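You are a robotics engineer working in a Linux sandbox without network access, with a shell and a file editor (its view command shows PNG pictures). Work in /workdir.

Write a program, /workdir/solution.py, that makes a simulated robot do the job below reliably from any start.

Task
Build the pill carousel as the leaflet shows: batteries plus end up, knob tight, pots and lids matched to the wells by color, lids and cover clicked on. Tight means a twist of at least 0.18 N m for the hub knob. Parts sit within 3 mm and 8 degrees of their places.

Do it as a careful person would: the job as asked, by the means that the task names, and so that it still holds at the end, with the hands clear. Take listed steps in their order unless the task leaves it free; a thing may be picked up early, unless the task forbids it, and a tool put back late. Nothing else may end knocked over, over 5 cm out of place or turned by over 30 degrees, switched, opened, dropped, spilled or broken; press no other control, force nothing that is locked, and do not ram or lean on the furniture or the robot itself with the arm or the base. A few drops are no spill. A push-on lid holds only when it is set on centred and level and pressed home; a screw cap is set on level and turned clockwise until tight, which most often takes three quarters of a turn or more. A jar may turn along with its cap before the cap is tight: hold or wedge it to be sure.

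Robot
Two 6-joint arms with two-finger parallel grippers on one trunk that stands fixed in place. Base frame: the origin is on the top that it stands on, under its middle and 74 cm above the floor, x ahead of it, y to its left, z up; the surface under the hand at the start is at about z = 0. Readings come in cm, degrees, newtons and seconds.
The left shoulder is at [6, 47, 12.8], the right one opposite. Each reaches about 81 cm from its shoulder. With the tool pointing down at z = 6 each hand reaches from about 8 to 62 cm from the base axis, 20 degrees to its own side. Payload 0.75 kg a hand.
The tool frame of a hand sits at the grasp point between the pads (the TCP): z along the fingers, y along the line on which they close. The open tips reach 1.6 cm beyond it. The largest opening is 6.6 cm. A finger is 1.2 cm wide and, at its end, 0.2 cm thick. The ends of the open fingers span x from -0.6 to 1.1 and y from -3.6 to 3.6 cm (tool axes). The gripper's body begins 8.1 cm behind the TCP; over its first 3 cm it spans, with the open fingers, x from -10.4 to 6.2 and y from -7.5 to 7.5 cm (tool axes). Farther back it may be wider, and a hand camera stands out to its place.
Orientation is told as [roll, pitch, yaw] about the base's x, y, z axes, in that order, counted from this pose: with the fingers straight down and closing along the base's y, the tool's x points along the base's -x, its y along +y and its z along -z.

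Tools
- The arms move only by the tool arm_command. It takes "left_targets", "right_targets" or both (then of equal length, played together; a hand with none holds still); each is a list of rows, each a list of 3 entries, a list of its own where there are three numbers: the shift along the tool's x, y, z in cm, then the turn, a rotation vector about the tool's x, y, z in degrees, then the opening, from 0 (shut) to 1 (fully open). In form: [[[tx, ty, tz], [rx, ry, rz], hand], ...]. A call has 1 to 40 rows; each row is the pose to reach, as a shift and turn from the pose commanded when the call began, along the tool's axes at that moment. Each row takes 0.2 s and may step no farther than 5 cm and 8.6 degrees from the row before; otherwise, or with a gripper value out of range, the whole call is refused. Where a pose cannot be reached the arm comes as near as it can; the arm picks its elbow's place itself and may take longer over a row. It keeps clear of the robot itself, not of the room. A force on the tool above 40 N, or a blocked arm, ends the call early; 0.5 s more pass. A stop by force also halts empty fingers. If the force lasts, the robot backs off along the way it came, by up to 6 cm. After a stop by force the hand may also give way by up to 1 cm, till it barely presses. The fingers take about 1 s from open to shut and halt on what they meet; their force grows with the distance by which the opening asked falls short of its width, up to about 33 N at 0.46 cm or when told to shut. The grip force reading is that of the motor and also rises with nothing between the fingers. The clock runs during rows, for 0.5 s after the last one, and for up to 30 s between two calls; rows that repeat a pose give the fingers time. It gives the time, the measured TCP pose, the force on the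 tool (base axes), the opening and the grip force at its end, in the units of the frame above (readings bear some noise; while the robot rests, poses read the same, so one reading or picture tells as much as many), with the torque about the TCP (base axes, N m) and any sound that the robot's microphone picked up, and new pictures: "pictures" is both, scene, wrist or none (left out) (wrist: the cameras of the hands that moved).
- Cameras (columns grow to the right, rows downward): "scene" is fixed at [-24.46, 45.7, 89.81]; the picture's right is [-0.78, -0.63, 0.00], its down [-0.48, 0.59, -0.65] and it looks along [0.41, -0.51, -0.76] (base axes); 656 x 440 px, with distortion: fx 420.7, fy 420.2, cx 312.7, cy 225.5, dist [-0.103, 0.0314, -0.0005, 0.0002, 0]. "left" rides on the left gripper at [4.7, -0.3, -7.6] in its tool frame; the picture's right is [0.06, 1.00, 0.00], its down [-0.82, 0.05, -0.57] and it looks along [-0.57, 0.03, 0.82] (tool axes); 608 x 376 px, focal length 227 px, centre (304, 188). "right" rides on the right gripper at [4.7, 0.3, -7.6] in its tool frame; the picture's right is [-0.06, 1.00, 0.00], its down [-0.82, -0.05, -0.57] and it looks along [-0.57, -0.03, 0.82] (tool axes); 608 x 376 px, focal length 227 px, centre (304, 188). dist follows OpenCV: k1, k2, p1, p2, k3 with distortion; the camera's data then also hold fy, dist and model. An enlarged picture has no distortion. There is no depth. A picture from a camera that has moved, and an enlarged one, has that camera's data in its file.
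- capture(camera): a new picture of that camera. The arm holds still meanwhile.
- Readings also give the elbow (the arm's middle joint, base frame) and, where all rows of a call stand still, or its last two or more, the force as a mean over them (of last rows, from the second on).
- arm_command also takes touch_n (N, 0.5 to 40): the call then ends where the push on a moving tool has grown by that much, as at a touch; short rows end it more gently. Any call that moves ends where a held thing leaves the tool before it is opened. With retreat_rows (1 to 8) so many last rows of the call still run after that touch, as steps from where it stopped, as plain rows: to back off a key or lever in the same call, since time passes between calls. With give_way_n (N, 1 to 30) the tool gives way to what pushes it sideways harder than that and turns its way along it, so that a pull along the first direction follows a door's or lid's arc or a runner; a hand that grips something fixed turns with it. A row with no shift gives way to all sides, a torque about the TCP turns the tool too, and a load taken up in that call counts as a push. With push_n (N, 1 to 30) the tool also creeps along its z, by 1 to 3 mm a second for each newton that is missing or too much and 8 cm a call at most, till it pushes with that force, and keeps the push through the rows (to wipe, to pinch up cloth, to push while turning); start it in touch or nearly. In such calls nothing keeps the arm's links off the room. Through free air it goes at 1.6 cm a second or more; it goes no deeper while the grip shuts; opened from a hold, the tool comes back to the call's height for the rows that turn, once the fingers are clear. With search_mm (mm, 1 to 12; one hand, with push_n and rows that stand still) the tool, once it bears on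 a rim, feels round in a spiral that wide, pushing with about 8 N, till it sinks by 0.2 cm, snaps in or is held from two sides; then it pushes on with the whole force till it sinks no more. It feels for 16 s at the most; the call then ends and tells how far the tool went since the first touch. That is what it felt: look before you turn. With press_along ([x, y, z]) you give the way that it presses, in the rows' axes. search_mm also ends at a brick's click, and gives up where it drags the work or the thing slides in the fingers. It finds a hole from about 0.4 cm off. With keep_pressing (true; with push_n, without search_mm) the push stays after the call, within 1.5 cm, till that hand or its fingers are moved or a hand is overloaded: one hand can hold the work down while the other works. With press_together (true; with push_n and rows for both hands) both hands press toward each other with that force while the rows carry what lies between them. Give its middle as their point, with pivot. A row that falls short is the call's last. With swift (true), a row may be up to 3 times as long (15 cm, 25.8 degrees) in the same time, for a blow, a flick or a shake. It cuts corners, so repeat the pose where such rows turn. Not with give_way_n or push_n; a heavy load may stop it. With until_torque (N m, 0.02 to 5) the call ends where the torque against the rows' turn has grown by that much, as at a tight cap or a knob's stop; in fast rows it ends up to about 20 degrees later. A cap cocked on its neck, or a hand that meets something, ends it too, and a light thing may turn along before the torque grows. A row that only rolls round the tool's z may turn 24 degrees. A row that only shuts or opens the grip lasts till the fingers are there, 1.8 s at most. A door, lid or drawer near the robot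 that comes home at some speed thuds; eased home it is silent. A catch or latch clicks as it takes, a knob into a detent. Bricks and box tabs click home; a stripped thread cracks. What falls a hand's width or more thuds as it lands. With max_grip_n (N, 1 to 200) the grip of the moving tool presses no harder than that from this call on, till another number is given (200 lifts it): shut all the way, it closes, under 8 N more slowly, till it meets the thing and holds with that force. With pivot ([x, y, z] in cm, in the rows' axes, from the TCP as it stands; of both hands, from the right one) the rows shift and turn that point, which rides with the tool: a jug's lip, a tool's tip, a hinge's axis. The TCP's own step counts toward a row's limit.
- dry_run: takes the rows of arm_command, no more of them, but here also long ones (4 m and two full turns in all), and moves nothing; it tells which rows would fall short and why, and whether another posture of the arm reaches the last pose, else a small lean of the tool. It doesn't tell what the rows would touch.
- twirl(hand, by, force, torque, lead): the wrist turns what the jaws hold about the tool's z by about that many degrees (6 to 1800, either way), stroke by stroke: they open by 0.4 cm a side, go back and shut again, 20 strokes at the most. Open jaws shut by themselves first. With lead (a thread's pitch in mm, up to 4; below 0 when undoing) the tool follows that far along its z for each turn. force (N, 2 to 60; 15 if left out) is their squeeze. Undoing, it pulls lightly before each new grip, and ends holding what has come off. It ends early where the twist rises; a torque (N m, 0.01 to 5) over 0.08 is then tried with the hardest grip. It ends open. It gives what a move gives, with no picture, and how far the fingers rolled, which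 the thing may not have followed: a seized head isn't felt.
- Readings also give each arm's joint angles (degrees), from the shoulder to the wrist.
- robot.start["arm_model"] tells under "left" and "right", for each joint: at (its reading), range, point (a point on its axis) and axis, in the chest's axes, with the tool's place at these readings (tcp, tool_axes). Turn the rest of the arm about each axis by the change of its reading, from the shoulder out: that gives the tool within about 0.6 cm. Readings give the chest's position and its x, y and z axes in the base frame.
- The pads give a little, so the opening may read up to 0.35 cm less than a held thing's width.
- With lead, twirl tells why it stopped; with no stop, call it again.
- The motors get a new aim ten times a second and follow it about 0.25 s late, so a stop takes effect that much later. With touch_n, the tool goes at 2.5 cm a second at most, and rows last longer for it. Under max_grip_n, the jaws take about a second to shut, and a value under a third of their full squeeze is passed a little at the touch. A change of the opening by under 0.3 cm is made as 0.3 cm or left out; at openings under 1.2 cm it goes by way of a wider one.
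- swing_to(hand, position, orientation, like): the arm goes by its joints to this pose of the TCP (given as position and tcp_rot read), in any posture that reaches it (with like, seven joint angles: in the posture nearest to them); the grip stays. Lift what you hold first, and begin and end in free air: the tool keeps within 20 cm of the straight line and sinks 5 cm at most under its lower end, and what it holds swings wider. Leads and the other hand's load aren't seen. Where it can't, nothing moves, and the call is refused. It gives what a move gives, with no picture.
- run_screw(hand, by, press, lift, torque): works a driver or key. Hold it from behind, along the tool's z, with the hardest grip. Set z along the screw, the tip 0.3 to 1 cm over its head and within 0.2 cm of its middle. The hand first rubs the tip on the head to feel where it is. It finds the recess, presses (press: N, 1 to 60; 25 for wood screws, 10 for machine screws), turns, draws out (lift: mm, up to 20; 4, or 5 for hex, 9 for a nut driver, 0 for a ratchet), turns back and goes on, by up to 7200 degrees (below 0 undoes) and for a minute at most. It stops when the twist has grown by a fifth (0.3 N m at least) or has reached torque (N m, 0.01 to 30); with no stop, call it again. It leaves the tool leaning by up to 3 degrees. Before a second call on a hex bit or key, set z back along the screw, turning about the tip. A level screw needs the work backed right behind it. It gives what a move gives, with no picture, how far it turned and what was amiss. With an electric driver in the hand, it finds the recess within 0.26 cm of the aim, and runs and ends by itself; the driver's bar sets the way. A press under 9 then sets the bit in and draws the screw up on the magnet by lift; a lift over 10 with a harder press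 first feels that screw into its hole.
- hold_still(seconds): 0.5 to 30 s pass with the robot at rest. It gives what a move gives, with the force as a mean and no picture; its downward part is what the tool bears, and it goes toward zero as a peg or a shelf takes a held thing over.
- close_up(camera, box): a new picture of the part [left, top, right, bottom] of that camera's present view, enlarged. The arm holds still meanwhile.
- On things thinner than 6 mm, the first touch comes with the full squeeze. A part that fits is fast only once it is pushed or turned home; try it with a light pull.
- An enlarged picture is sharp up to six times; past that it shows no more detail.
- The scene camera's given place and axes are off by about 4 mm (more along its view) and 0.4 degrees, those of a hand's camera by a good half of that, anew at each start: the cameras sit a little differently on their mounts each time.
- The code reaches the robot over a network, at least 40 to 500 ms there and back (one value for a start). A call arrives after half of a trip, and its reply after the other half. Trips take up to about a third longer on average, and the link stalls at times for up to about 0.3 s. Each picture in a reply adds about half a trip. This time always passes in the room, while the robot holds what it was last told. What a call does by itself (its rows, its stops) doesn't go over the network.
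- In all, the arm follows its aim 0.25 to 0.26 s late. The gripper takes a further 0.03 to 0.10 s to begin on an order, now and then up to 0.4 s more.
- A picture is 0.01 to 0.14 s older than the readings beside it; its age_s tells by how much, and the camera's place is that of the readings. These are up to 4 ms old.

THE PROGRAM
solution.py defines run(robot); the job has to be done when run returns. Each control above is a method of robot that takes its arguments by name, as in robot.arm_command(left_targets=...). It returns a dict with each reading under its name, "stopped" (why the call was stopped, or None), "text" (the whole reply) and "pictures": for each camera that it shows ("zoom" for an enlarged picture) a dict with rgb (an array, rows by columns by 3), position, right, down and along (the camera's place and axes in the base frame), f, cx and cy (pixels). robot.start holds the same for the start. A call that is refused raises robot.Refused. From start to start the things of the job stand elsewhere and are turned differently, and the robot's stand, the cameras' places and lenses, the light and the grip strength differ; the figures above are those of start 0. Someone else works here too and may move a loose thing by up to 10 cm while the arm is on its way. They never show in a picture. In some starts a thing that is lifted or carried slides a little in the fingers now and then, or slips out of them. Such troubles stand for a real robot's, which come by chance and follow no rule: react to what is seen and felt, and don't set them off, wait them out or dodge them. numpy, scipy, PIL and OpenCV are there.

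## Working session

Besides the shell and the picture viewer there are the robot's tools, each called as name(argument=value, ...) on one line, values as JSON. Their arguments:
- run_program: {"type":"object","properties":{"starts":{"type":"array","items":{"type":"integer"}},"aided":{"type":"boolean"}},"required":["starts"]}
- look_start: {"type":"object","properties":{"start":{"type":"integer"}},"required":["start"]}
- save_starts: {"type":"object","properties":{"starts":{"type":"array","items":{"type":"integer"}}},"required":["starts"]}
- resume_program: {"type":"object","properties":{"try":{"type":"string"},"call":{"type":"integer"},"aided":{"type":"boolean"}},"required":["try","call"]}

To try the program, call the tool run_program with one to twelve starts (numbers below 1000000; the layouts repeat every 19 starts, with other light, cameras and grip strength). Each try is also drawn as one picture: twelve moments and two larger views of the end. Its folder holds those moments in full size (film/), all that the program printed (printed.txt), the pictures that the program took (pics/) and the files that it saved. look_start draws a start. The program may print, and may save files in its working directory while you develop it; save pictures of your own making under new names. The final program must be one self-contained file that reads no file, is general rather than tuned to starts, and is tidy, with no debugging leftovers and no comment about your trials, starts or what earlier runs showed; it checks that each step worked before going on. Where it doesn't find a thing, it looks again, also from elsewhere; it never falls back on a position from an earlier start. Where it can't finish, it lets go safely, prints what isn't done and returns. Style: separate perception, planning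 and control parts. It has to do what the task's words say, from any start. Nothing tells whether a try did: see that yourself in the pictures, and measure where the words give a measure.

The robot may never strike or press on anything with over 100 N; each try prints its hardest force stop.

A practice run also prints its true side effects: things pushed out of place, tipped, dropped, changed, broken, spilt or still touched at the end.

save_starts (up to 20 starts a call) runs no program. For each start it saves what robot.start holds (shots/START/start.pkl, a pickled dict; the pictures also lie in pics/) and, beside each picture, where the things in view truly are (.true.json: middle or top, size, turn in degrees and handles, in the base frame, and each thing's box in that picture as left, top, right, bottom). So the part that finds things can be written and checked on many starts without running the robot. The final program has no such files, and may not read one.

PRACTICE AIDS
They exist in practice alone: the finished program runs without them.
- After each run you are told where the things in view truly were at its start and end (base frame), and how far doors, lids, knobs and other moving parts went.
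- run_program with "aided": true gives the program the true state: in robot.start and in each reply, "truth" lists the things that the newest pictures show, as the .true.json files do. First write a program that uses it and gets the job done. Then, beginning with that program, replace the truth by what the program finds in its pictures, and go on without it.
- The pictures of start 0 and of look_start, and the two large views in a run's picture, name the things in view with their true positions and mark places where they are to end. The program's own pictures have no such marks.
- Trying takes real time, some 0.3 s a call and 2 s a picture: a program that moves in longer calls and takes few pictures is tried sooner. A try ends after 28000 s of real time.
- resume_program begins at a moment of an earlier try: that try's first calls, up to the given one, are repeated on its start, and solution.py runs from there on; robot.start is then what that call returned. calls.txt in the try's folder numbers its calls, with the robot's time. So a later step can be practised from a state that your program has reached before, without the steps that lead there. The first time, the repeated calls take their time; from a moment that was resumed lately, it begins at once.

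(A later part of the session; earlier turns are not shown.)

```bash
cd /workdir && cat src/h_control.py; cat tools/harness.py tools/build.py tools/dev.py
```

```text
# ======================================================================================
# Control: moving an arm with soft, sticky joints to where it is truly wanted.
# ======================================================================================

STIFFNESS = np.radians([43, 265, 227, 10, 37, 10])
SHOULDER_JOINT, WRIST_JOINTS = 1, [3, 4]


class Mishap(Exception):
    """Something went otherwise than planned; the step can be tried again."""


class Link:
    """The line to the robot; it keeps the latest readings and the sounds heard."""

    def __init__(self, robot):
        self.robot, self.readings, self.sounds = robot, robot.start, ''

    def call(self, name, **arguments):
        try:
            reply = getattr(self.robot, name)(**arguments)
        except self.robot.Refused as refusal:
            raise Mishap(f'refused: {refusal}') from refusal
        if 'left_position' in reply:
            self.readings = reply
        self.sounds += ''.join(re.findall(r'heard:.*', reply['text']))
        return reply


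class Arm:
    """`aim` is the commanded pose, `read` the one that the motors tell and `tool` the true one.

    A joint rests anywhere in a band about its aim plus its sag. To turn it, the aim leads by the band's half
    width; to keep it still, the aim goes to the band's middle.
    """

    def __init__(self, link, belief, hand):
        self.link, self.belief, self.hand = link, belief, hand
        self.aim, self.aim_known, self.opening, self.bias = self.read, False, WIDEST, np.zeros(6)

    def reading(self, name):
        return self.link.readings[f'{self.hand}_{name}']

    @property
    def read(self):
        return pose(Rotation.from_euler('xyz', self.reading('tcp_rot'), degrees=True).as_matrix() @ TOOL_DOWN,
                    self.reading('position'))

    @property
    def joints(self):
        return joints_for(self.hand, self.read)

    @property
    def tool(self):
        return self.belief.true_tool(self.hand, self.read)

    @property
    def gap(self):
        return self.reading('finger_gap')

    def still(self, joints):
        """The aim at which the joints rest at these angles."""
        return joints - 0.46 * gravity_load(self.hand, joints) - self.bias

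    def band(self, joints):
        return 0.22 + 0.245 * np.abs(gravity_load(self.hand, joints))

    def take_charge(self):
        """In free air, tell the arm outright to be where it is, so that its aim is known."""
        aim = tool_at(self.hand, self.still(self.joints))
        self.link.call('swing_to', hand=self.hand, position=aim[:3, 3].tolist(), like=self.reading('joint angles'),
                       orientation=Rotation.from_matrix(aim[:3, :3] @ TOOL_DOWN).as_euler('xyz', degrees=True).tolist())
        self.aim, self.aim_known = aim, True

    def send(self, rows, end, **options):
        """One call with these shifts and turns, which leave the aim at the pose `end`."""
        rows = [[shift.tolist(), vector.tolist(), min(self.opening / WIDEST, 1.0)] for shift, vector in rows]
        reply = self.link.call('arm_command', **{f'{self.hand}_targets': rows}, **options)
        if reply['stopped']:
            self.aim, self.aim_known = self.read, False
            raise Mishap(reply['stopped'])
        self.aim = end

    def play(self, aims, **options):
        """Send aims that are given as joint angles."""
        poses = []
        for joints in aims:
            poses += steps_between(poses[-1] if poses else self.aim, tool_at(self.hand, joints), 4.8, 8.4)
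        while poses:
            rows = [(move[:3, 3], turn_vector(move[:3, :3])) for move in inverse(self.aim) @ np.array(poses[:40])]
            rows = list(itertools.takewhile(lambda row: np.linalg.norm(row[1]) < 165, rows))
            self.send(rows, poses[len(rows) - 1], **options)
            poses = poses[len(rows):]

    def lead(self, path, **options):
        """Bring the joints through these angles and keep them at the last ones."""
        path = np.array([self.joints, *path])
        ahead, behind = (np.clip(np.arange(1, len(path)) + k, 0, len(path) - 1) for k in (1, -3))
        ways = np.clip((path[ahead] - path[behind]) / 0.15, -1, 1)
        aims = [self.still(joints) + way * self.band(joints) for joints, way in zip(path[1:], ways)]
        self.play([*aims, aims[-1], aims[-1], self.still(path[-1])], **options)
        return self.joints - path[-1]

    def follow(self, tools, **options):
        return self.lead([self.belief.read_joints(self.hand, tool) for tool in tools], **options)

    def slide(self, *goals, pace=0.6):
        """Go straight from pose to pose."""
        self.follow([tool for a, b in zip([self.tool, *goals], goals) for tool in steps_between(a, b, pace)])
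        note('   slide off', self.tool[:3, 3] - goals[-1][:3, 3], 'F', self.reading('contact_force'))  #dev

    def travel(self, path, pace):
        """Follow a path through free air at up to `pace` cm a row, starting and ending gently."""
        lengths = [max(np.linalg.norm(b[:3, 3] - a[:3, 3]), pace * angle_apart(a, b) / 7.5, 1e-6) for a, b in zip(path, path[1:])]
        marks, tools, gone = np.r_[0, np.cumsum(lengths)], [], 0.0
        while gone < marks[-1]:
            gone = min(marks[-1], gone + min(pace, 0.8 + 0.5 * gone, 0.5 + 0.35 * (marks[-1] - gone)))
            k = min(np.searchsorted(marks, gone, side='right'), len(path) - 1)
            tools.append(between(path[k - 1], path[k], (gone - marks[k - 1]) / lengths[k - 1]))
        miss = self.follow(tools)
        note('   travel', self.hand, 'miss', miss, 'bias', self.bias)  #dev
        if self.aim_known:
            self.bias += 0.2 * np.clip(miss, -0.5, 0.5) * [0, 1, 1, 0, 1, 0]
        else:
            self.take_charge()

    def point_at(self, joints, point):
        """Where a point of the tool truly is when the motors tell these angles."""
        return carry(tool_at(self.hand, joints + self.belief.joint_error(self.hand, joints)), point)

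    def dipped(self, joints, point, z):
        """The angles after the shoulder alone has brought a point of the tool to this height."""
        joints = joints.copy()
        for _ in range(2):
            now = self.point_at(joints, point)
            joints[SHOULDER_JOINT] += math.degrees((now[2] - z) / np.linalg.norm((now - shoulder(self.hand))[:2]))
        return joints

    def dip(self, point, z):
        """Raise or lower a point of the tool by the shoulder alone, which hardly lets it stray sideways."""
        start, goal = self.joints, self.dipped(self.joints, point, z)
        lead = np.sign(goal - start) * self.band(goal)
        aims = np.tile(joints_for(self.hand, self.aim), (7, 1))
        moving = [self.still(start + share * (goal - start)) + lead for share in (0, 0.35, 0.7, 1, 1, 1)]
        aims[:, SHOULDER_JOINT] = np.array([*moving, self.still(goal)])[:, SHOULDER_JOINT]
        self.play(aims)
        note('   dip', 'moved', self.joints - goal)  #dev

    def line_up(self, point, target, tolerance, tries=6):
        """Turn the wrist until a dip would bring a point of the tool to the target; tells how far off it stays."""
        for attempt in range(tries + 1):
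            joints = self.joints
            there = self.dipped(joints, point, target[2])
            miss = (self.point_at(there, point) - target)[:2]
            note('   line up', attempt, miss)  #dev
            if np.linalg.norm(miss) < tolerance * (1 + 0.12 * attempt) or attempt == tries:
                return float(np.linalg.norm(miss))
            reach = np.array([self.point_at(self.dipped(there + step, point, target[2]), point) - self.point_at(there, point)
                              for step in np.eye(6)[WRIST_JOINTS]])[:, :2].T
            change = np.zeros(6)
            change[WRIST_JOINTS] = -np.linalg.solve(reach, miss)
            change[WRIST_JOINTS] *= np.abs(change[WRIST_JOINTS]) * np.linalg.norm(reach, axis=0) > 0.5 * tolerance
            self.shake(joints + change, np.sign(change))

    def shake(self, joints, ways):
        """Rock the chosen joints about these angles, ever less, so that they stick in the band's middle."""
        middle = np.where(ways, self.still(joints), joints_for(self.hand, self.aim))
        self.play([middle + ways * swing for swing in (0.9, -0.9, 0.8, -0.7, 0.6, -0.5, 0.4, -0.3, 0)])

    def press(self, point, force):
        """Bear straight down on what a point of the tool rests on."""
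        joints = self.joints
        sink = np.array([self.point_at(joints - step / 2, point)[2] - self.point_at(joints + step / 2, point)[2] for step in np.eye(6)])
        bend = force * np.degrees(sink) / 100 / STIFFNESS
        start, goal = joints_for(self.hand, self.aim), self.still(joints) + bend + np.clip(bend / 0.3, -1, 1) * self.band(joints)
        self.play([start + share * (goal - start) for share in (0.35, 0.7, 1, 1)])
        note('   press', force, 'z', self.point_at(self.joints, point), 'F', self.reading('contact_force'), self.link.sounds)  #dev

    def relax(self):
        self.play([self.still(self.joints)] * 2)

    def set_fingers(self, opening, **options):
        self.opening = opening
        self.send([np.zeros((2, 3))], self.aim, **options)

    def roll(self, angle, pace, **options):
        """Turn the hand about its own axis, clockwise as seen from behind it."""
        vectors = np.outer(np.linspace(0, angle, math.ceil(abs(angle) / pace) + 1)[1:], UP)
        self.send([(np.zeros(3), vector) for vector in vectors], self.aim @ pose(turn(vectors[-1])), **options)


# ---------------------------------------------------------------- development harness
import pickle as _pickle, time as _time, traceback as _traceback, os as _os
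np.set_printoptions(precision=2, suppress=True, linewidth=200)


class _Recorder:
    def __init__(self, robot):
        self._robot, self.start, self.Refused = robot, robot.start, robot.Refused
        self.log, self.pictures, self.clock = [('start', {}, self._strip(robot.start))], 0, _time.time()
        self.file = open('notes.txt', 'w')

    def _strip(self, reply):
        kept = dict(reply)
        kept['pictures'] = {k: {a: b for a, b in v.items() if a != 'rgb'} for k, v in (reply.get('pictures') or {}).items()}
        return kept

    def __getattr__(self, name):
        def call(**arguments):
            try:
                reply = getattr(self._robot, name)(**arguments)
            except self.Refused as error:
                self.log.append((name, arguments, {'refused': str(error)}))
                note('REFUSED', name, error)
                raise
            self.log.append((name, arguments, self._strip(reply)))
            self.pictures += bool(reply.get('pictures'))
            if reply.get('stopped'):
                note('STOPPED', reply['stopped'])
            return reply
        return call

    def save(self):
        _pickle.dump(self.log, open('log.pkl', 'wb'))


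_REC = None


def note(*words):
    if _REC is not None:
        words = [f'{w:.2f}' if isinstance(w, float) else str(w) for w in words]
        print(f'[{len(_REC.log) - 1} p{_REC.pictures} {_time.time() - _REC.clock:.0f}s]', *words, file=_REC.file, flush=True)


def run(robot):
    global _REC
    _REC = _Recorder(robot)
    try:
        _main(_REC)
    except Exception:
        note(_traceback.format_exc())
        print('CRASH', _traceback.format_exc()[-150:])
    finally:
        note('END cpu', _time.process_time())
        _REC.save()


RESUME = None


def checkpoint(job, name):
    world = job.world
    state = dict(mean=world.belief.mean, spread=world.belief.spread, parked=job.parked, move=job.move and dict(vars(job.move), take=vars(job.move.take), leave=vars(job.move.leave)), held=job.held,
                 slots={k if isinstance(k, str) else world.parts.index(k): v for k, v in world.belief.slots.items()},
                 parts=[{k: v for k, v in vars(p).items() if k != 'kind'} for p in world.parts],
                 arms={h: {k: v for k, v in vars(a).items() if k not in ('link', 'belief')} for h, a in job.arms.items()})
    number = len(_REC.log) - 1 + (RESUME[1] if RESUME else 0)
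    _pickle.dump(state, open(f'ck_{number}.pkl', 'wb'))
    note('CHECKPOINT', number, name)


def restore(job):
    if RESUME:
        state, world = _pickle.load(open(f'/workdir/runs/{RESUME[0]}/ck_{RESUME[1]}.pkl', 'rb')), job.world
        world.belief.mean, world.belief.spread, job.parked = state['mean'], state['spread'], state['parked']
        world.belief.slots = {k if isinstance(k, str) else world.parts[k]: v for k, v in state['slots'].items()}
        for part, values in zip(world.parts, state['parts']):
            vars(part).update(values)
        job.held, m = state['held'], state['move']
        job.move = m and Move(**dict(m, take=Grasp(**m['take']), leave=Grasp(**m['leave'])))
        for hand, values in state['arms'].items():
            vars(job.arms[hand]).update(values)
        first = _pickle.load(open(f'/workdir/shots/{int(RESUME[0].split("start")[1].split("_")[0]) % 19}/start.pkl', 'rb'))
        job.eyes.lenses = {source: View(picture) for source, picture in first['pictures'].items()}
"""build.py final | build.py dev [experiment.py] [run:call]"""
import sys, glob, re
text=''.join(open(f).read() for f in sorted(glob.glob('/workdir/src/*.py')))
if sys.argv[1]=='final':
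    text=''.join(l for l in text.splitlines(True) if not l.rstrip().endswith('#dev'))
else:
    text="import os; os.environ['OMP_NUM_THREADS']=os.environ['OPENBLAS_NUM_THREADS']='1'\n"+text.replace('def run(robot):','def _main(robot):')+open('/workdir/tools/harness.py').read()
    for f in sys.argv[2:]:
        if ':' in f: text+='\nRESUME = (%r, %s)\n'%tuple(f.split(':'))
        else: text+='\n\n'+open(f).read()
compile(text,'solution','exec'); open('/workdir/solution.py','w').write(text); print(len(text.splitlines()),'lines')
import sys, json, glob, pickle, os, time
import numpy as np, cv2
from PIL import Image
np.set_printoptions(precision=2,suppress=True,linewidth=170)
def loadpic(path):
    path=path.replace('.png','').replace('.json','')
    j=json.load(open(path+'.json')); j['rgb']=np.array(Image.open(path+'.png').convert('RGB')); return j
import types
_m=types.ModuleType('src'); sys.modules['src']=_m; G=_m.__dict__
G['note']=lambda *a:None
def use(ns,letters='abcdefghij'):
    for f in sorted(glob.glob('/workdir/src/*.py')):
        if os.path.basename(f)[0] in letters: exec(compile(open(f).read(),f,'exec'),G)
    ns.update({k:v for k,v in G.items() if not k.startswith('__')})
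def draw(view,items,sc=2,others=(),r=12):
    im=cv2.resize(view.rgb,None,fx=sc,fy=sc,interpolation=cv2.INTER_CUBIC)
    cols=[(0,255,0),(255,0,255),(0,255,255),(255,255,0),(255,0,0)]
    for k,(shape,frame) in enumerate(items):
        _,px,_=G['visible_edges'](view,shape,frame,others)
        for u,v in px: cv2.circle(im,(int((u*sc-.5)*16),int((v*sc-.5)*16)),r,cols[k%5],-1,cv2.LINE_AA,4)
    return im
def label(im,t,y=14,x=3):
    im=np.ascontiguousarray(im); cv2.putText(im,t,(int(x),int(y)),0,.45,(0,0,0),3); cv2.putText(im,t,(int(x),int(y)),0,.45,(255,255,0),1); return im
def mont(ims,cols,out='/workdir/view/a.png'):
    h=max(i.shape[0] for i in ims); w=max(i.shape[1] for i in ims); rows=-(-len(ims)//cols)
    M=np.zeros((rows*h,cols*w,3),np.uint8)
    for k,i in enumerate(ims): M[k//cols*h:k//cols*h+i.shape[0],k%cols*w:k%cols*w+i.shape[1]]=i
    Image.fromarray(M).save(out)
def getviews(run):
    """views of a run; v.call is the call number"""
    L=pickle.load(open(run+'/log.pkl','rb')); files=sorted(f for f in glob.glob(run+'/pics/*.png') if not os.path.basename(f).startswith('000')); out=[]; last=L[0][2]
    for n,(name,k,r) in enumerate(L[1:],1):
        if 'left_position' in r: last=r
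        for cam in r.get('pictures',()):
            f=files.pop(0); h=k.get('camera',cam)
            v=G['View'](loadpic(f),h); v.name=f.split('/')[-1][:-4]; v.source=h; v.call=n
            if h!='scene':
                v.gap=last[h+'_finger_gap']; v.blockers=[(G['fingers_shape'](v.gap),v.camera@G['inverse'](G['MOUNTS'][h]))]
            out.append(v)
    return out
def plot(curves,w=420,h=260,title=''):
    im=np.full((h,w,3),255,np.uint8); xs=np.concatenate([np.asarray(c[0],float) for c in curves]); ys=np.concatenate([np.asarray(c[1],float) for c in curves])
    x0,x1,y0,y1=xs.min(),xs.max()+1e-6,ys.min(),ys.max()+1e-6; cols=[(200,0,0),(0,130,0),(0,0,220),(200,120,0),(150,0,180),(0,150,150)]
    P=lambda x,y:(int(35+(x-x0)/(x1-x0)*(w-45)),int(h-20-(y-y0)/(y1-y0)*(h-40)))
    if y0<0<y1: cv2.line(im,P(x0,0),P(x1,0),(190,190,190))
    for k,c in enumerate(curves):
        pts=[P(x,y) for x,y in zip(c[0],c[1])]
        for p in pts: cv2.circle(im,p,2,cols[k%6],-1)
        if len(c)<3: cv2.polylines(im,[np.array(pts)],False,cols[k%6],1,cv2.LINE_AA)
    for t,p in ((f'{y1:.2f}',(0,22)),(f'{y0:.2f}',(0,h-20)),(f'{x0:.1f}',(30,h-4)),(f'{x1:.1f}',(w-45,h-4)),(title,(100,12))): cv2.putText(im,t,p,0,.4,(0,0,0),1)
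    return im
```

```bash
cd /workdir && cat src/i_job.py
```

```text
# ======================================================================================
# The job: getting about and finding things.
# ======================================================================================

VIEWPOINTS = ((48, -60, 0), (44, -10, 10), (32, -10, 10), (26, 10, 0), (14, 40, -10), (14, 0, 0), (14, -80, 0), (21, -80, 0),
              (32, -30, 0))
WIDE = [104, 0, 504, 247]


class Trouble(Exception):
    """A step that can't be done."""


class Scout:
    """Moves the hands about and keeps the world up to date."""

    def __init__(self, robot):
        self.link, self.world = Link(robot), World()
        self.eyes, self.planner = Eyes(self.link, self.world), Planner(self.world)
        self.arms = {hand: Arm(self.link, self.world.belief, hand) for hand in SIDES}
        self.parked = set()

    def go(self, hand, goal, load=None):
        """Bring a hand to a pose, with the other one out of its way."""
        for other in set(SIDES) - self.parked - {hand}:
            self.park(other)
        self.parked.discard(hand)
        self.drive(hand, goal, load)

    def drive(self, hand, goal, load=None):
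        arm = self.arms[hand]
        gap = arm.gap if load is not None else max(arm.gap, arm.opening)
        arm.travel(self.planner.route(hand, arm.tool, within_reach(hand, goal), gap, load), 4.2 if load is None else 3.2)

    def park(self, hand):
        self.drive(hand, around(hand, 27, -12, 20))
        self.parked.add(hand)

    def view_from(self, hand, tool):
        self.go(hand, tool)
        if self.arms[hand].opening < WIDEST:
            self.arms[hand].set_fingers(WIDEST)
        return self.eyes.take(hand, WIDE)

    def look(self, hand, *balls):
        """An enlarged picture of these (middle, radius) pairs."""
        points = [middle + radius * way for middle, radius in balls for way in np.r_[np.eye(3), -np.eye(3)]]
        return self.eyes.aim_at(hand, np.array(points), self.arms[hand].tool)

    def survey(self):
        world, eyes = self.world, self.eyes
        far_side = np.array(list(itertools.product((42, 70), (-35, 45), (0, 26))), float)
        scenes, views = [], {}
        for hand, arm in self.arms.items():
            self.drive(hand, pose(arm.tool[:3, :3], [*arm.tool[:2, 3], max(arm.tool[2, 3], 24)]))
        for hand in SIDES:
            scenes.append(eyes.aim_at('scene', far_side))
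            views[hand] = [self.view_from(hand, around(hand, radius, angle, 25, lean)) for radius, angle, lean in VIEWPOINTS]
        left, right = views['left'], views['right']
        eyes.find(LEAFLET, scenes)
        eyes.find(BASE, [view for pair in zip(left, right) for view in pair])
        eyes.calibrate(world.base, left + right)
        eyes.find(WHEEL, left[::-1] + right)
        eyes.calibrate(world.wheel, left + right)
        for kind in (POT, LID):
            eyes.find(kind, right[::-1] + left)
        for kind in (COVER, KNOB, BATTERY, BUSHING):
            eyes.find(kind, left[::-1] + right)
        note('LOST', [str(part) for part in world.lost()])  #dev

    def search(self, part):
        """Look for a lost part from nearby, beginning where it was last or where its like are."""
        world = self.world
        known = [other for other in world.parts if other.attitude is not None and other.kind is not LEAFLET]
        hints = [other for other in known if other is part] or [other for other in known if other.kind is part.kind] or known
        middle = np.mean([world.pose_of(other)[:2, 3] for other in hints], axis=0) if hints else np.array([30.0, 0.0])
        note('SEARCH', part, middle)  #dev
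        for hand, tool in self.planner.viewpoints(middle):
            view = self.view_from(hand, tool)
            for attitude in part.kind.attitudes:
                self.eyes.find(part.kind, [view], attitude)
                if part.state != 'lost':
                    return
        raise Trouble(f'the {part} is nowhere to be seen')


# ======================================================================================
# The job: taking parts and putting them in their places.
# ======================================================================================

POT_ORDER = ('green', 'yellow', 'orange', 'red', 'pink', 'purple', 'blue')
CLICK_FORCES = (12, 17, 22, 27, 31)
TWIST_WANTED, TWIST_ENOUGH = 0.44, 0.36


def ball(kind, frame, margin):
    return carry(frame, [0, 0, kind.height / 2]), math.hypot(kind.radius, kind.height / 2) + margin


class Builder(Scout):
    """`move` is the move under way and `held` the pose of its part in the tool's axes."""

    def __init__(self, robot):
        super().__init__(robot)
        self.move = self.held = None

    @property
    def arm(self):
        return self.arms[self.move.hand]

    @property
    def foot(self):
        """The middle of the held part's underside, in the tool's axes."""
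        return self.held[:3, 3]

    def steps(self):
        """The parts and their seats in the leaflet's order."""
        world = self.world
        for battery, hole in zip(world.batteries, CELL_HOLES):
            yield battery, Seat(world.base, standing(*hole, DECK), 2.2, HOLDER_TOP - DECK, 0.04)
        yield world.cover, Seat(world.base, standing(13.72, 0, 3.2), 4.1, HOLDER_TOP - 3.2, 0.06)
        yield world.bushing, Seat(world.base, standing(0, 0, DECK), 4.8, PIN_TOP - DECK, 0.06)
        yield world.wheel, Seat(world.base, standing(0, 0, 2.4), 4.6, 3.6, 0.05)
        yield world.knob, Seat(world.base, standing(0, 0, 6.05), 1.0, 0.95, 0.05)
        for colour in POT_ORDER:
            yield world.pots[colour], Seat(world.wheel, standing(*WELLS[colour], WELL_FLOOR), 3.5, WELL_RIM - WELL_FLOOR, 0.07)
        for colour in POT_ORDER:
            yield world.lids[colour], Seat(world.pots[colour], standing(0, 0, 2.5), 1.3, 0.9, 0.05)

    # ---------------------------------------------------------------- taking

    def pick(self, part):
        kind, world, arm, take = part.kind, self.world, self.arm, self.move.take
        planned = world.pose_of(part)
        arm.opening = min(kind.width + 2 * take.play, WIDEST)
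        self.go(arm.hand, shifted(take.tool, (kind.bite + (9 if kind is WHEEL else 4.5)) * UP))
        view = self.eyes.take(arm.hand, WIDE)
        world.belief.loosen(part, [0.6, 0.6, 4])
        gone = [] if self.eyes.observe(view, part, 1.5) else [part]
        gone += self.eyes.missing(self.eyes.correct(view), [other for other in world.parts if other.state == 'loose' and other is not part])
        for other in gone:
            other.state = 'lost'
        if gone:
            raise Mishap(f'the {gone[0]} is not where it was')
        frame = world.pose_of(part)
        spun = wrap(yaw_of(frame) - yaw_of(planned)) if kind.period else 0
        grip = pose(turn([0, 0, spun]) @ take.tool[:3, :3], take.tool[:3, 3] + frame[:3, 3] - planned[:3, 3])
        tips = np.array([0, 0, TIP])
        arm.slide(shifted(grip, (kind.bite + 2) * UP), shifted(grip, (kind.bite + 0.5) * UP), pace=1.0)
        arm.line_up(tips, carry(grip, tips) + (kind.bite + 0.5) * UP, 0.08 if kind is KNOB else take.play / 3.5, 3)
        arm.slide(grip)
        if abs(arm.tool[2, 3] - grip[2, 3]) > 0.17:
            arm.dip(tips, carry(grip, tips)[2])
        arm.set_fingers(0, max_grip_n=200)
        note('   gripped', part, 'gap', arm.gap, arm.reading('finger_force'), 'off', arm.tool[:3, 3] - grip[:3, 3])  #dev
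        if not self.holds(part):
            raise Mishap(f'the fingers missed the {part}')
        self.held = inverse(arm.tool) @ frame
        self.held[1, 3] -= carry(self.held, [0, 0, kind.height - kind.bite / 2])[1]
        part.state = 'held'

    def holds(self, part):
        return self.arm.opening == 0 and -0.55 < self.arm.gap - part.kind.width < 0.2

    def tool_for(self, part, goal, height=0.0):
        """The tool's pose that has the held part so far above its goal, turned as planned as far as the part allows."""
        spare = wrap(tool_yaw(self.move.leave.tool) - tool_yaw(goal @ inverse(self.held)))
        spare = 0 if part.kind is WHEEL else spare - wrap(spare, part.kind.period) if part.kind.period else spare
        return goal @ standing(0, 0, height, spare) @ inverse(self.held)

    def bring(self, part, tool):
        self.go(self.move.hand, tool, carry(self.held, outline(part.kind)))

    def check_load(self, part, goal, references=()):
        """Measure the held part and what it goes on in one picture; returns the references that showed."""
        arm, eyes = self.arm, self.eyes
        if not self.holds(part):
            raise Mishap(f'the {part} has left the fingers')
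        view = self.look(arm.hand, ball(part.kind, arm.tool @ self.held, 0.3), (goal[:3, 3], part.kind.radius + 2.5))
        held = eyes.in_hand(view, part, self.held)
        if held is None:
            raise Mishap(f'the {part} does not show between the fingers')
        self.held, seen = held, []
        for reference in references:
            self.world.belief.loosen(reference, [0.06, 0.06, 0.4])
            if eyes.observe(view, reference, 0.7, [(part.kind.shape, eyes.tool_of(eyes.correct(view)) @ held)]):
                seen.append(reference)
        return seen

    # ---------------------------------------------------------------- leaving

    def let_go(self, part, level):
        """Open the fingers on a part that rests at this height and lift them clear of it."""
        arm, kind = self.arm, part.kind
        arm.relax()
        tool, frame = arm.tool, arm.tool @ self.held
        arm.set_fingers(min(kind.width + 2 * min(self.move.leave.play, 0.6), WIDEST))
        self.world.belief.place(part, standing(*frame[:2, 3], level, yaw_of(frame)), 0.2)
        part.state = 'loose'
        top = shifted(tool, (kind.bite + (9 if kind is WHEEL else 3.5)) * UP)
        arm.slide(shifted(tool, (kind.bite + 0.5) * UP), within_reach(arm.hand, top), pace=0.8)

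    def set_down(self, part):
        arm, spot = self.arm, self.move.stop
        self.bring(part, self.tool_for(part, spot, 2.0))
        self.check_load(part, spot)
        arm.slide(self.tool_for(part, spot, 0.8), self.tool_for(part, spot, -0.15), pace=0.4)
        if carry(arm.tool, self.foot)[2] > 0.45:
            raise Mishap(f'something lies under the {part}')
        self.let_go(part, 0.0)

    def enter(self, part, seat, references):
        """Bring the held part into the mouth of its seat."""
        arm, world = self.arm, self.world
        for attempt in range(5):
            hover = arm.dipped(world.belief.read_joints(arm.hand, self.tool_for(part, world.seat_pose(seat), seat.mouth)),
                               self.foot, world.seat_pose(seat)[2, 3] + seat.mouth + 0.3)
            hover = world.belief.true_tool(arm.hand, tool_at(arm.hand, hover))
            if not attempt:
                arm.slide(shifted(hover, (seat.clear + 0.5 - seat.mouth) * UP), hover)
            else:
                arm.slide(hover)
            self.check_load(part, world.seat_pose(seat), references)
            mouth = world.seat_pose(seat)[:3, 3] + seat.mouth * UP
            if not 0.12 < carry(arm.tool, self.foot)[2] - mouth[2] < 0.6:
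                arm.dip(self.foot, mouth[2] + 0.3)
            if arm.line_up(self.foot, mouth, seat.tolerance) < 3 * seat.tolerance:
                arm.dip(self.foot, mouth[2] - 0.55)
                note('   ENTRY', part, attempt, carry(arm.tool, self.foot) - mouth, 'F', arm.reading('contact_force'), 'stretch', stretch(arm.hand, arm.tool))  #dev
                if carry(arm.tool, self.foot)[2] < mouth[2] - 0.2 or (attempt and part.kind is LID):
                    return
                arm.dip(self.foot, mouth[2] + 0.5)
            self.check_load(part, world.seat_pose(seat), references)
        raise Mishap(f'the {part} does not go in')

    def click(self, part):
        self.link.sounds = ''
        for force in CLICK_FORCES:
            self.arm.press(self.foot, force)
            if re.search('snap|click', self.link.sounds):
                return
        note('   NO CLICK')  #dev

    def tighten(self, part, seat):
        """Screw the knob down stroke by stroke with a light grip, then nip it up with a firm one."""
        arm, side = self.arm, SIDES[self.move.hand]
        arm.press(self.foot, 2)
        for stroke in range(12):
            try:
                arm.roll(side * arm.joints[5] + 150, 18, until_torque=0.1, max_grip_n=20)
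                note('   stroke', stroke, 'z', carry(arm.tool, self.foot), arm.reading('ft_torque'), arm.gap)  #dev
            except Mishap:
                if self.nip_up():
                    return
            level = carry(arm.tool, self.foot)[2]
            arm.relax()
            arm.set_fingers(part.kind.width + 1.2)
            arm.roll(side * arm.joints[5] - 155, 23.5)
            tool = arm.tool
            arm.slide(shifted(tool, [*self.world.seat_pose(seat)[:2, 3], level] - carry(tool, [0, 0, self.foot[2]])))
            arm.set_fingers(0, max_grip_n=20)
            if not self.holds(part):
                raise Mishap('the knob has come off its pin')
        raise Trouble('the knob does not get tight')

    def nip_up(self):
        """Turn on by degrees; tells whether the twist, with the wrist's own friction in it, has got high enough."""
        arm, peak = self.arm, 0.0
        arm.roll(1.0, 1.0, max_grip_n=200)
        for _ in range(9):
            arm.roll(1.0, 1.0)
            peak = max(peak, arm.reading('ft_torque')[2])
            note('   nip', arm.reading('ft_torque'), arm.joints[5] - joints_for(arm.hand, arm.aim)[5], arm.gap, self.link.sounds)  #dev
            if peak > TWIST_WANTED:
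                break
        return peak > TWIST_ENOUGH

    def insert(self, part, seat):
        kind, world, arm = part.kind, self.world, self.arm
        references = {LID: [world.wheel, seat.carrier], KNOB: [world.wheel]}.get(kind, [seat.carrier])
        above = self.tool_for(part, world.seat_pose(seat), seat.clear + 1.6)
        aside = {COVER: 6 * above[:3, 1] * np.sign(above[:3, 1] @ (shoulder(arm.hand) - above[:3, 3])), WHEEL: 15 * above[:3, 0]}
        self.bring(part, shifted(above, aside.get(kind, 0) * np.array([1, 1, 0])))
        if len(self.check_load(part, world.seat_pose(seat), references)) < len(references):
            note('   REFERENCE MISSING')  #dev
        if kind in aside:
            self.bring(part, self.tool_for(part, world.seat_pose(seat), seat.clear + 1.2))
        self.enter(part, seat, references)
        if kind is KNOB:
            checkpoint(self, 'knob down')  #dev
            self.tighten(part, seat)
        else:
            home = self.tool_for(part, world.seat_pose(seat), 0.15 if kind in (COVER, LID) else -0.2)
            if home[2, 3] < arm.tool[2, 3] - 0.2:
                arm.slide(home, pace=0.45)
            if kind in (COVER, LID):
                self.click(part)
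                arm.relax()
            self.check_load(part, world.seat_pose(seat), references)
            note('   SEATED', part, (inverse(world.seat_pose(seat)) @ arm.tool @ self.held)[:3, 3], tilt_of(arm.tool @ self.held))  #dev
            if carry(arm.tool, self.foot)[2] > world.seat_pose(seat)[2, 3] + 0.5:
                raise Mishap(f'the {part} does not go home')
        self.let_go(part, world.seat_pose(seat)[2, 3])
        part.state = 'fitted'
        view = self.look(arm.hand, ball(kind, world.pose_of(part), 3))
        for seen in (*references, part):
            self.eyes.observe(view, seen, 0.6)
        note('   FITTED', part, (inverse(world.seat_pose(seat)) @ world.pose_of(part))[:3, 3], yaw_of(inverse(world.seat_pose(seat)) @ world.pose_of(part)))  #dev

    # ---------------------------------------------------------------- the whole

    def back_off(self, part):
        """After a mishap, rise a little; a part that has left the fingers counts as lost."""
        arm = self.arm
        if arm.opening == 0 and not self.holds(part):
            if part.state == 'held':
                self.world.belief.place(part, standing(*carry(arm.tool, self.foot)[:2]))
            part.state = 'lost'
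            arm.set_fingers(min(part.kind.width + 1.2, WIDEST))
        arm.slide(within_reach(arm.hand, shifted(arm.tool, 3 * UP)))

    def install(self, part, seat):
        for _ in range(8):
            try:
                for lost in self.world.lost():
                    if lost.kind is not LEAFLET:
                        self.search(lost)
                if part.state == 'loose':
                    self.move = move = self.planner.move(part, self.world.seat_pose(seat))
                    if move.cost == math.inf:
                        raise Trouble(f'no hand gets the {part} to its place')
                    note('MOVE', part, move.hand, 'cost', move.cost, 'lean', 180 - tilt_of(move.take.tool), 'twist', twist_of(move.hand, move.take.tool), twist_of(move.hand, move.leave.tool), 'play', move.take.play, move.leave.play, 'stop', None if move.stop is None else move.stop[:2, 3])  #dev
                    self.pick(part)
                if self.move.stop is None:
                    return self.insert(part, seat)
                self.set_down(part)
            except Mishap as mishap:
                note('MISHAP', mishap)  #dev
                if self.move:
                    self.back_off(part)
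        raise Trouble(f'the {part} could not be fitted')

    def build(self):
        if self.world.lost(BASE):  #dev
            self.survey()
        for part, seat in self.steps():
            if part.state != 'fitted':
                checkpoint(self, str(part))  #dev
                self.install(part, seat)
        for hand in SIDES:
            self.park(hand)


def run(robot):
    job = Builder(robot)
    restore(job)  #dev
    job.build()
```

```bash
cd /workdir && grep -v -E "cand|travel|audit|found" runs/015_start6/notes.txt | cut -c1-210 | head -150
```

```text
[44 p20 116s]    observe base left sup 0.65 339 miss [-0.01 -0.   -0.01] [ 0.01 -0.33  0.1 ] sur 0.24 now [ 33.49   8.48 -88.61] tint [205.     0.1    0.45]
[44 p20 117s]    observe base left sup 0.57 196 miss [ 0.6  -0.59  0.72] [-5.62  1.66 -1.24] sur 2.94 now [ 34.13   8.31 -90.  ] tint [210.     0.14   0.39]
[44 p20 118s]    observe base right sup 0.71 336 miss [ 0.51 -1.35 -0.34] [-3.52 -1.39  0.61] sur 2.34 now [ 34.43   8.74 -89.33] tint [215.45   0.12   0.36]
[44 p20 123s]    observe wheel left sup 0.71 976 miss [-0.03  0.05 -0.01] [ 0.05 -0.34 -0.08] sur 0.94 now [ 40.1   33.51 -72.93] tint [41.38  0.06  0.88]
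[44 p20 124s]    observe wheel left sup 0.72 711 miss [-0.05  0.01 -0.1 ] [-0.02 -0.27 -0.04] sur 1.43 now [ 40.05  33.45 -72.91] tint [43.85  0.07  0.76]
[44 p20 126s]    observe wheel left sup 0.69 377 miss [ 0.09 -0.01 -0.23] [ 0.12 -0.09  0.06] sur 1.05 now [ 40.06  33.44 -72.93] tint [50.77  0.06  0.82]
[44 p20 126s]    observe wheel left sup 0.71 1002 miss [ 0.02 -0.01 -0.06] [ 0.04 -0.18  0.05] sur 0.69 now [ 40.07  33.43 -72.92] tint [50.4   0.06  0.82]
[44 p20 127s]    observe wheel right sup 0.73 209 miss [ 0.05  0.03 -0.13] [ 0.35 -0.36  0.15] sur 0.95 now [ 40.09  33.5  -72.79] tint [0.   0.04 0.47]
[44 p20 211s] LOST ['purple lid']
[44 p20 211s] CHECKPOINT 44 battery
[44 p20 211s] SEARCH purple lid [ 44.03 -19.43]
[46 p21 247s] MOVE battery left cost 1.65 lean 10.00 twist -4.80 3.54 play 0.90 0.90 stop None
[49 p22 259s]    observe battery left sup 0.01 133 miss [ 1.43 -0.72  0.5 ] [-1.93 -4.56 -1.15] sur inf now [32.23 56.46  0.04] tint [34.12  0.38  0.8 ]
[49 p22 259s] MISHAP the battery is not where it was
[50 p22 262s]    slide off [-0.07  0.01  0.11] F [-2.7, -0.5, -1.0]
[50 p22 262s] SEARCH battery [32.23 56.46]
[53 p23 269s] MOVE battery left cost 1.64 lean 10.00 twist -2.38 3.54 play 0.90 0.90 stop None
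[55 p24 275s]    observe battery left sup 0.70 139 miss [-0.06 -0.05  0.17] [ 0.53 -0.47 -0.04] sur 0.90 now [32.95 64.04  0.13] tint [73.85  0.03  0.84]
[56 p24 278s]    slide off [-0.07 -0.14 -0.17] F [-0.2, -1.7, -1.8]
[56 p24 278s]    line up 0 [-0.04 -0.12]
[57 p24 281s]    slide off [-0.26 -0.21 -0.07] F [-2.8, -0.6, -2.0]
[58 p24 283s]    gripped battery gap 2.48 33.00 off [-0.27 -0.16 -0.05]
[60 p25 302s]    in hand battery sup 0.54 211 pos [0.38 0.05 4.44] moved [-0.01  0.06 -0.13] [ 0.21 -0.7  -0.23] tint [212.14   0.13   0.43]
[60 p25 303s]    observe base left sup 0.69 705 miss [-0.03  0.13  0.17] [ 0.08  0.45 -0.16] sur 2.41 now [ 34.45   8.86 -89.32] tint None
[61 p25 308s]    slide off [ 0.1  -0.05 -0.21] F [1.7, -2.7, -1.3]
[62 p26 309s]    in hand battery sup 0.57 210 pos [0.41 0.01 4.52] moved [ 0.04 -0.04  0.07] [0.11 0.11 0.02] tint [211.76   0.13   0.52]
[62 p26 309s]    observe base left sup 0.69 723 miss [0.   0.03 0.1 ] [ 0.16  0.47 -0.11] sur 1.62 now [ 34.44   8.89 -89.37] tint None
[63 p26 315s]    dip moved [ 0.    0.16  0.04 -0.03  0.1   0.2 ]
[63 p26 315s]    line up 0 [ 0.1  -0.08]
[64 p26 320s]    line up 1 [-0.06  0.01]
[65 p26 325s]    line up 2 [-0.04 -0.09]
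[66 p26 330s]    line up 3 [ 0.   -0.14]
[67 p26 335s]    line up 4 [ 0.04 -0.15]
[68 p26 340s]    line up 5 [-0.11  0.01]
[69 p26 344s]    line up 6 [-0.07  0.02]
[70 p26 348s]    dip moved [-0.02  0.07 -0.34  0.04  0.15 -0.02]
[70 p26 348s]    ENTRY battery 0 [-0.07  0.02 -0.43] F [0.1, -2.8, -2.2] stretch 57.21
[71 p26 352s]    slide off [ 0.03 -0.06  0.3 ] F [2.7, -5.4, 1.2]
[72 p27 355s]    in hand battery sup 0.45 263 pos [ 0.58 -0.85  5.68] moved [ 0.17 -0.86  1.17] [  3.7  -19.35   0.49] tint [200.     0.14   0.41]
[72 p27 355s]    observe base left sup 0.57 583 miss [-0.02 -0.01 -0.  ] [-0.08 -0.27  0.14] sur 0.59 now [ 34.43   8.89 -89.3 ] tint None
[72 p27 355s]    SEATED battery [ 0.49 -0.68 -1.09] 19.81
[75 p27 365s]    slide off [-0.03  0.06  0.47] F [3.0, -8.3, 2.2]
[76 p28 366s]    observe base left sup 0.69 704 miss [ 0.01 -0.01  0.07] [ 0.16  0.68 -0.18] sur 1.62 now [ 34.43   8.88 -89.35] tint None
[76 p28 366s]    observe battery left sup 0.24 173 miss [-0.12  0.29  0.19] [ 1.8 -4.7 -0.5] sur inf now [ 32.    -5.26 -91.4 ] tint [31.52  0.34  0.56]
[76 p28 366s]    FITTED battery [ 0.39 -0.7   0.  ] -2.05
[76 p28 366s] CHECKPOINT 76 battery
[76 p28 368s] MOVE battery left cost 3.16 lean 0.00 twist 6.54 -1.04 play 0.90 0.90 stop [19.5 -1.5]
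[78 p29 377s]    observe battery left sup 0.58 128 miss [0.04 0.03 0.16] [ 0.85 -0.36 -0.03] sur 0.87 now [25.67 49.95  0.36] tint [72.86  0.03  0.84]
[79 p29 379s]    slide off [-0.07  0.03 -0.08] F [0.6, -1.2, -2.2]
[79 p29 379s]    line up 0 [-0.05  0.03]
[80 p29 380s]    slide off [-0.13 -0.07 -0.12] F [0.8, 0.0, -2.1]
[81 p29 381s]    gripped battery gap 2.48 32.60 off [-0.1  -0.05 -0.11]
[83 p30 390s]    in hand battery sup 0.63 235 pos [0.07 0.02 4.53] moved [-0.02  0.02 -0.06] [-0.05 -0.68 -0.04] tint [215.45   0.17   0.25]
[84 p30 399s]    slide off [ 0.05 -0.    0.06] F [0.3, -2.5, -2.6]
[87 p30 404s]    slide off [-0.03  0.1   0.44] F [-2.0, 6.8, -1.4]
[87 p30 405s] MOVE battery right cost 0.11 lean 0.00 twist 1.20 -8.46 play 0.90 0.90 stop None
[90 p31 416s]    observe battery right sup 0.65 131 miss [-0.1  -0.02  0.3 ] [ 0.44 -0.01  0.06] sur 1.06 now [ 19.55  -1.47 -90.41] tint [250.91   0.05   0.44]
[91 p31 418s]    slide off [ 0.06 -0.03  0.02] F [-0.9, -2.5, -1.3]
[91 p31 418s]    line up 0 [ 0.06 -0.04]
[92 p31 420s]    slide off [ 0.13  0.01 -0.14] F [2.6, 10.8, -0.8]
[93 p31 421s]    gripped battery gap 2.46 33.10 off [ 0.14 -0.04 -0.14]
[95 p32 430s]    in hand battery sup 0.56 274 pos [0.33 0.22 4.51] moved [ 0.15  0.2  -0.05] [ 0.11 -0.64 -0.4 ] tint [206.67   0.04   0.98]
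[95 p32 430s]    observe base right sup 0.68 206 miss [-0.25 -0.19  0.02] [-0.19  0.52  0.3 ] sur 1.52 now [ 34.32   8.8  -89.49] tint None
[96 p32 434s]    slide off [ 0.02 -0.12 -0.01] F [2.5, 3.2, -1.3]
[97 p33 435s]    in hand battery sup 0.62 275 pos [0.36 0.25 4.5 ] moved [ 0.03  0.03 -0.01] [ 0.06 -0.12 -0.06] tint [203.33   0.04   0.99]
[97 p33 435s]    observe base right sup 0.68 195 miss [-0.16 -0.07 -0.  ] [-0.37  0.32  0.34] sur 1.41 now [ 34.28   8.76 -89.42] tint None
[97 p33 435s]    line up 0 [ 0.02 -0.08]
[98 p33 438s]    line up 1 [0.04 0.07]
[99 p33 442s]    line up 2 [-0.01  0.01]
[100 p33 444s]    dip moved [ 0.02 -0.26 -0.03 -0.15  0.32  0.02]
[100 p33 444s]    ENTRY battery 0 [-0.08 -0.15 -0.3 ] F [0.8, -0.4, -1.6] stretch 54.86
[101 p33 448s]    slide off [ 0.01 -0.05  0.47] F [-5.9, -6.5, 0.8]
[102 p34 450s]    in hand battery sup 0.50 288 pos [0.36 0.25 4.52] moved [-0.   -0.    0.01] [-0.03 -0.23 -0.08] tint [42.86  0.02  0.73]
[102 p34 450s]    observe base right sup 0.54 182 miss [-0.09 -0.02  0.01] [-0.25  0.27  0.2 ] sur 0.85 now [ 34.26   8.76 -89.37] tint None
[102 p34 450s]    SEATED battery [0.04 0.04 0.25] 0.37
[105 p34 456s]    slide off [-0.09 -0.1   0.36] F [-4.4, -5.9, -2.2]
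[106 p35 457s]    observe base right sup 0.67 266 miss [-0.1  -0.02 -0.03] [-0.43  0.86  0.25] sur 1.28 now [ 34.25   8.77 -89.26] tint None
[106 p35 457s]    observe battery right sup 0.77 177 miss [0.05 0.1  0.21] [ 0.51 -0.03  0.01] sur 1.46 now [  36.37   -4.88 -118.83] tint [330.     0.01   0.75]
[106 p35 457s]    FITTED battery [-0.08  0.09 -0.  ] -29.51
[106 p35 457s] CHECKPOINT 106 cover
[106 p35 458s] MOVE cover left cost 3.57 lean 20.00 twist 20.95 62.29 play 0.90 0.90 stop None
[109 p36 468s]    observe cover left sup 0.93 123 miss [ 0.01 -0.05  0.02] [ 0.17 -0.44  0.08] sur 0.30 now [ 43.48  54.2  121.82] tint [0. 0. 1.]
[110 p36 470s]    slide off [-0.19  0.04 -0.03] F [-4.8, -0.2, -2.6]
[110 p36 470s]    line up 0 [-0.19  0.04]
[111 p36 471s]    slide off [-0.04  0.03  0.15] F [2.9, -0.9, -0.4]
[112 p36 472s]    gripped cover gap 4.60 33.30 off [-0.02  0.07  0.18]
[114 p37 484s]    in hand cover sup 0.66 262 pos [ 1.19 -0.    3.94] moved [ 0.01 -0.02 -0.06] [ 0.64  0.39 -0.2 ] tint [73.33  0.04  0.93]
[114 p37 484s]    observe base left sup 0.81 87 miss [ 0.2   0.05 -0.04] [-0.02 -0.08 -0.48] sur 1.43 now [ 34.27   8.76 -89.54] tint [201.43   0.06   0.47]
[116 p37 491s]    slide off [-0.1   0.12  0.22] F [-1.6, 5.2, -2.0]
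[117 p38 492s]    in hand cover sup 0.69 240 pos [1.23 0.06 3.93] moved [ 0.04  0.06 -0.01] [-0.02  0.03 -0.14] tint [78.95  0.04  0.96]
[117 p38 492s]    observe base left sup 0.74 27 miss [ 0.05  0.06 -0.03] [ 0.14 -1.07  0.05] sur inf now [ 34.27   8.76 -89.54] tint [190.     0.05   0.47]
[117 p38 492s]    line up 0 [-0.16  0.21]
[118 p38 494s]    line up 1 [-0.03 -0.08]
[119 p38 497s]    line up 2 [-0.19  0.04]
[120 p38 499s]    line up 3 [-0.05  0.05]
[121 p38 501s]    dip moved [-0.   -0.08  0.06  0.07 -0.11 -0.04]
[121 p38 501s]    ENTRY cover 0 [-0.09  0.08 -0.5 ] F [3.0, -8.2, 0.6] stretch 58.11
[122 p38 505s]    slide off [-0.06  0.07  0.09] F [-3.1, 7.9, -3.5]
[123 p38 509s]    press 12 z [34.22 -4.93  3.2 ] F [10.9, -15.7, 16.0] heard: snap
[125 p39 511s]    in hand cover sup 0.74 243 pos [1.12 0.08 3.94] moved [-0.11  0.02  0.  ] [-0.28 -1.9   0.54] tint [73.33  0.04  0.84]
[125 p39 511s]    observe base left sup 0.47 11 miss [-0.19  0.14  0.1 ] [ 0.25 -0.16  0.18] sur inf now [ 34.27   8.76 -89.54] tint [195.     0.06   0.39]
[125 p39 511s]    SEATED cover [-0.04 -0.07  0.04] 1.21
[128 p39 520s]    slide off [-0.08  0.02  0.39] F [-5.3, 13.5, -3.9]
[129 p40 521s]    observe base left sup 0.51 41 miss [ 0.22  0.07 -0.3 ] [-0.12  1.94 -0.12] sur 1.17 now [ 34.3    8.79 -89.56] tint [197.14   0.06   0.45]
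[129 p40 521s]    observe cover left sup 0.88 202 miss [ 0.01  0.05 -0.02] [0.18 0.26 0.11] sur 0.40 now [34.3  -4.9  90.94] tint [86.25  0.03  0.95]
[129 p40 521s]    FITTED cover [-0.05 -0.1   0.  ] -179.49
[129 p40 521s] CHECKPOINT 129 bushing
[129 p40 521s] MOVE bushing left cost 0.07 lean 0.00 twist -4.60 -6.06 play 0.90 0.90 stop None
[131 p41 531s]    observe bushing left sup 0.78 93 miss [ 0.11 -0.02 -0.56] [0.55 0.64 0.03] sur 1.55 now [20.29 40.25 -0.38] tint [43.    0.74  0.81]
[132 p41 534s]    slide off [-0.15  0.15 -0.13] F [-3.5, 2.5, -0.9]
[132 p41 534s]    line up 0 [-0.08  0.13]
[133 p41 537s]    slide off [-0.13  0.07 -0.1 ] F [1.9, 0.6, -3.3]
[134 p41 539s]    gripped bushing gap 1.68 33.00 off [-0.13  0.07 -0.09]
[136 p42 552s]    in hand bushing sup 0.58 155 pos [-0.02  0.09  3.74] moved [-0.07  0.09  0.13] [ 0.11  0.74 -0.18] tint [42.3   0.75  0.32]
[136 p42 552s]    observe base left sup 0.57 73 miss [ 0.   -0.17  0.  ] [-0.97 -0.87 -0.09] sur 1.17 now [ 34.27   8.69 -89.54] tint [205.     0.12   0.4 ]
[137 p42 558s]    slide off [-0.05  0.09 -0.15] F [1.2, -0.6, -1.7]
[138 p43 560s]    in hand bushing sup 0.57 153 pos [0.02 0.08 3.72] moved [ 0.04 -0.01 -0.02] [0.03 0.04 0.12] tint [42.52  0.76  0.33]
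[138 p43 560s]    observe base left sup 0.55 51 miss [0.01 0.   0.1 ] [ 0.   -0.11  0.  ] sur 0.29 now [ 34.28   8.68 -89.54] tint [212.31   0.14   0.36]
[138 p43 560s]    line up 0 [-0.09  0.13]
[139 p43 568s]    line up 1 [ 0.09 -0.11]
[140 p43 573s]    line up 2 [-0. -0.]
[141 p43 577s]    dip moved [-0.01  0.   -0.11  0.01  0.05 -0.02]
[141 p43 577s]    ENTRY bushing 0 [-0.02  0.03 -0.49] F [-1.5, 1.5, -2.5] stretch 50.54
[142 p43 586s]    slide off [ 0.05 -0.03  0.18] F [0.8, -1.9, -0.5]
[143 p44 588s]    in hand bushing sup 0.46 172 pos [0.02 0.07 3.74] moved [-0.   -0.    0.02] [0.04 0.15 0.13] tint [42.58  0.75  0.33]
[143 p44 588s]    observe base left sup 0.00 0 miss [0. 0. 0.] [0. 0. 0.] sur inf now [ 34.28   8.68 -89.54] tint None
[143 p44 588s]    SEATED bushing [ 0.05  0.05 -0.04] 0.18
[146 p44 599s]    slide off [ 0.07 -0.14  0.16] F [-3.3, 4.8, -1.7]
[147 p45 600s]    observe base left sup 0.00 0 miss [0.1  0.09 0.14] [-1.54 -2.11 -0.06] sur inf now [ 34.28   8.68 -89.54] tint [214.29   0.16   0.35]
[147 p45 600s]    observe bushing left sup 0.70 136 miss [ 0.    0.   -0.11] [ 0.29 -0.07 -0.05] sur 0.65 now [ 34.31   8.65 -29.74] tint [42.73  0.75  0.69]
[147 p45 600s]    FITTED bushing [ 0.03  0.03 -0.  ] 59.80
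[147 p45 600s] CHECKPOINT 147 wheel
[147 p45 601s] MOVE wheel left cost 0.10 lean 0.00 twist -6.21 9.00 play 0.90 0.90 stop None
[149 p46 609s]    observe wheel left sup 0.72 1288 miss [ 0.06 -0.02 -0.03] [ 0.08 -0.12 -0.02] sur 0.57 now [ 40.1   33.4  -73.02] tint [52.    0.07  0.87]
[150 p46 613s]    slide off [-0.09  0.08 -0.02] F [-0.8, 0.5, -2.3]
[150 p46 613s]    line up 0 [-0.09  0.09]
[151 p46 616s]    slide off [-0.16  0.07 -0.05] F [-1.4, 0.2, -2.3]
[152 p46 618s]    gripped wheel gap 3.04 33.20 off [-0.05  0.06 -0.03]
[154 p47 629s]    in hand wheel sup 0.64 882 pos [0.11 0.08 3.48] moved [-0.01  0.08  0.01] [-0.12 -0.11  0.02] tint [44.    0.08  0.75]
[154 p47 629s]    observe base left sup 0.69 37 miss [0.01 0.03 0.11] [0.3  0.31 0.08] sur 0.33 now [ 34.29   8.67 -89.54] tint [205.     0.1    0.45]
[156 p47 643s]    slide off [-0.03  0.15 -0.35] F [-0.1, -1.8, -2.6]
[157 p48 645s]    in hand wheel sup 0.64 881 pos [0.12 0.08 3.48] moved [ 0.01  0.   -0.  ] [-0.01  0.05  0.  ] tint [52.    0.07  0.84]
[157 p48 645s]    observe base left sup 0.00 0 miss [0. 0. 0.] [0. 0. 0.] sur inf now [ 34.29   8.67 -89.54] tint None
[158 p48 650s]    dip moved [-0.02  0.19 -0.04  0.05 -0.06 -0.03]
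[158 p48 650s]    line up 0 [0.   0.11]
[159 p48 655s]    line up 1 [0.05 0.01]
[160 p48 659s]    dip moved [-0.03  0.16 -0.08  0.07 -0.1  -0.05]
[160 p48 659s]    ENTRY wheel 0 [ 0.04  0.02 -0.65] F [-0.2, 2.5, -2.9] stretch 50.66
[161 p48 667s]    slide off [ 0.11 -0.04  0.08] F [3.9, -4.2, 1.3]
[162 p49 668s]    in hand wheel sup 0.63 882 pos [0.12 0.08 3.48] moved [-0.  0. -0.] [-0.07 -0.11 -0.04] tint [50.    0.07  0.72]
```

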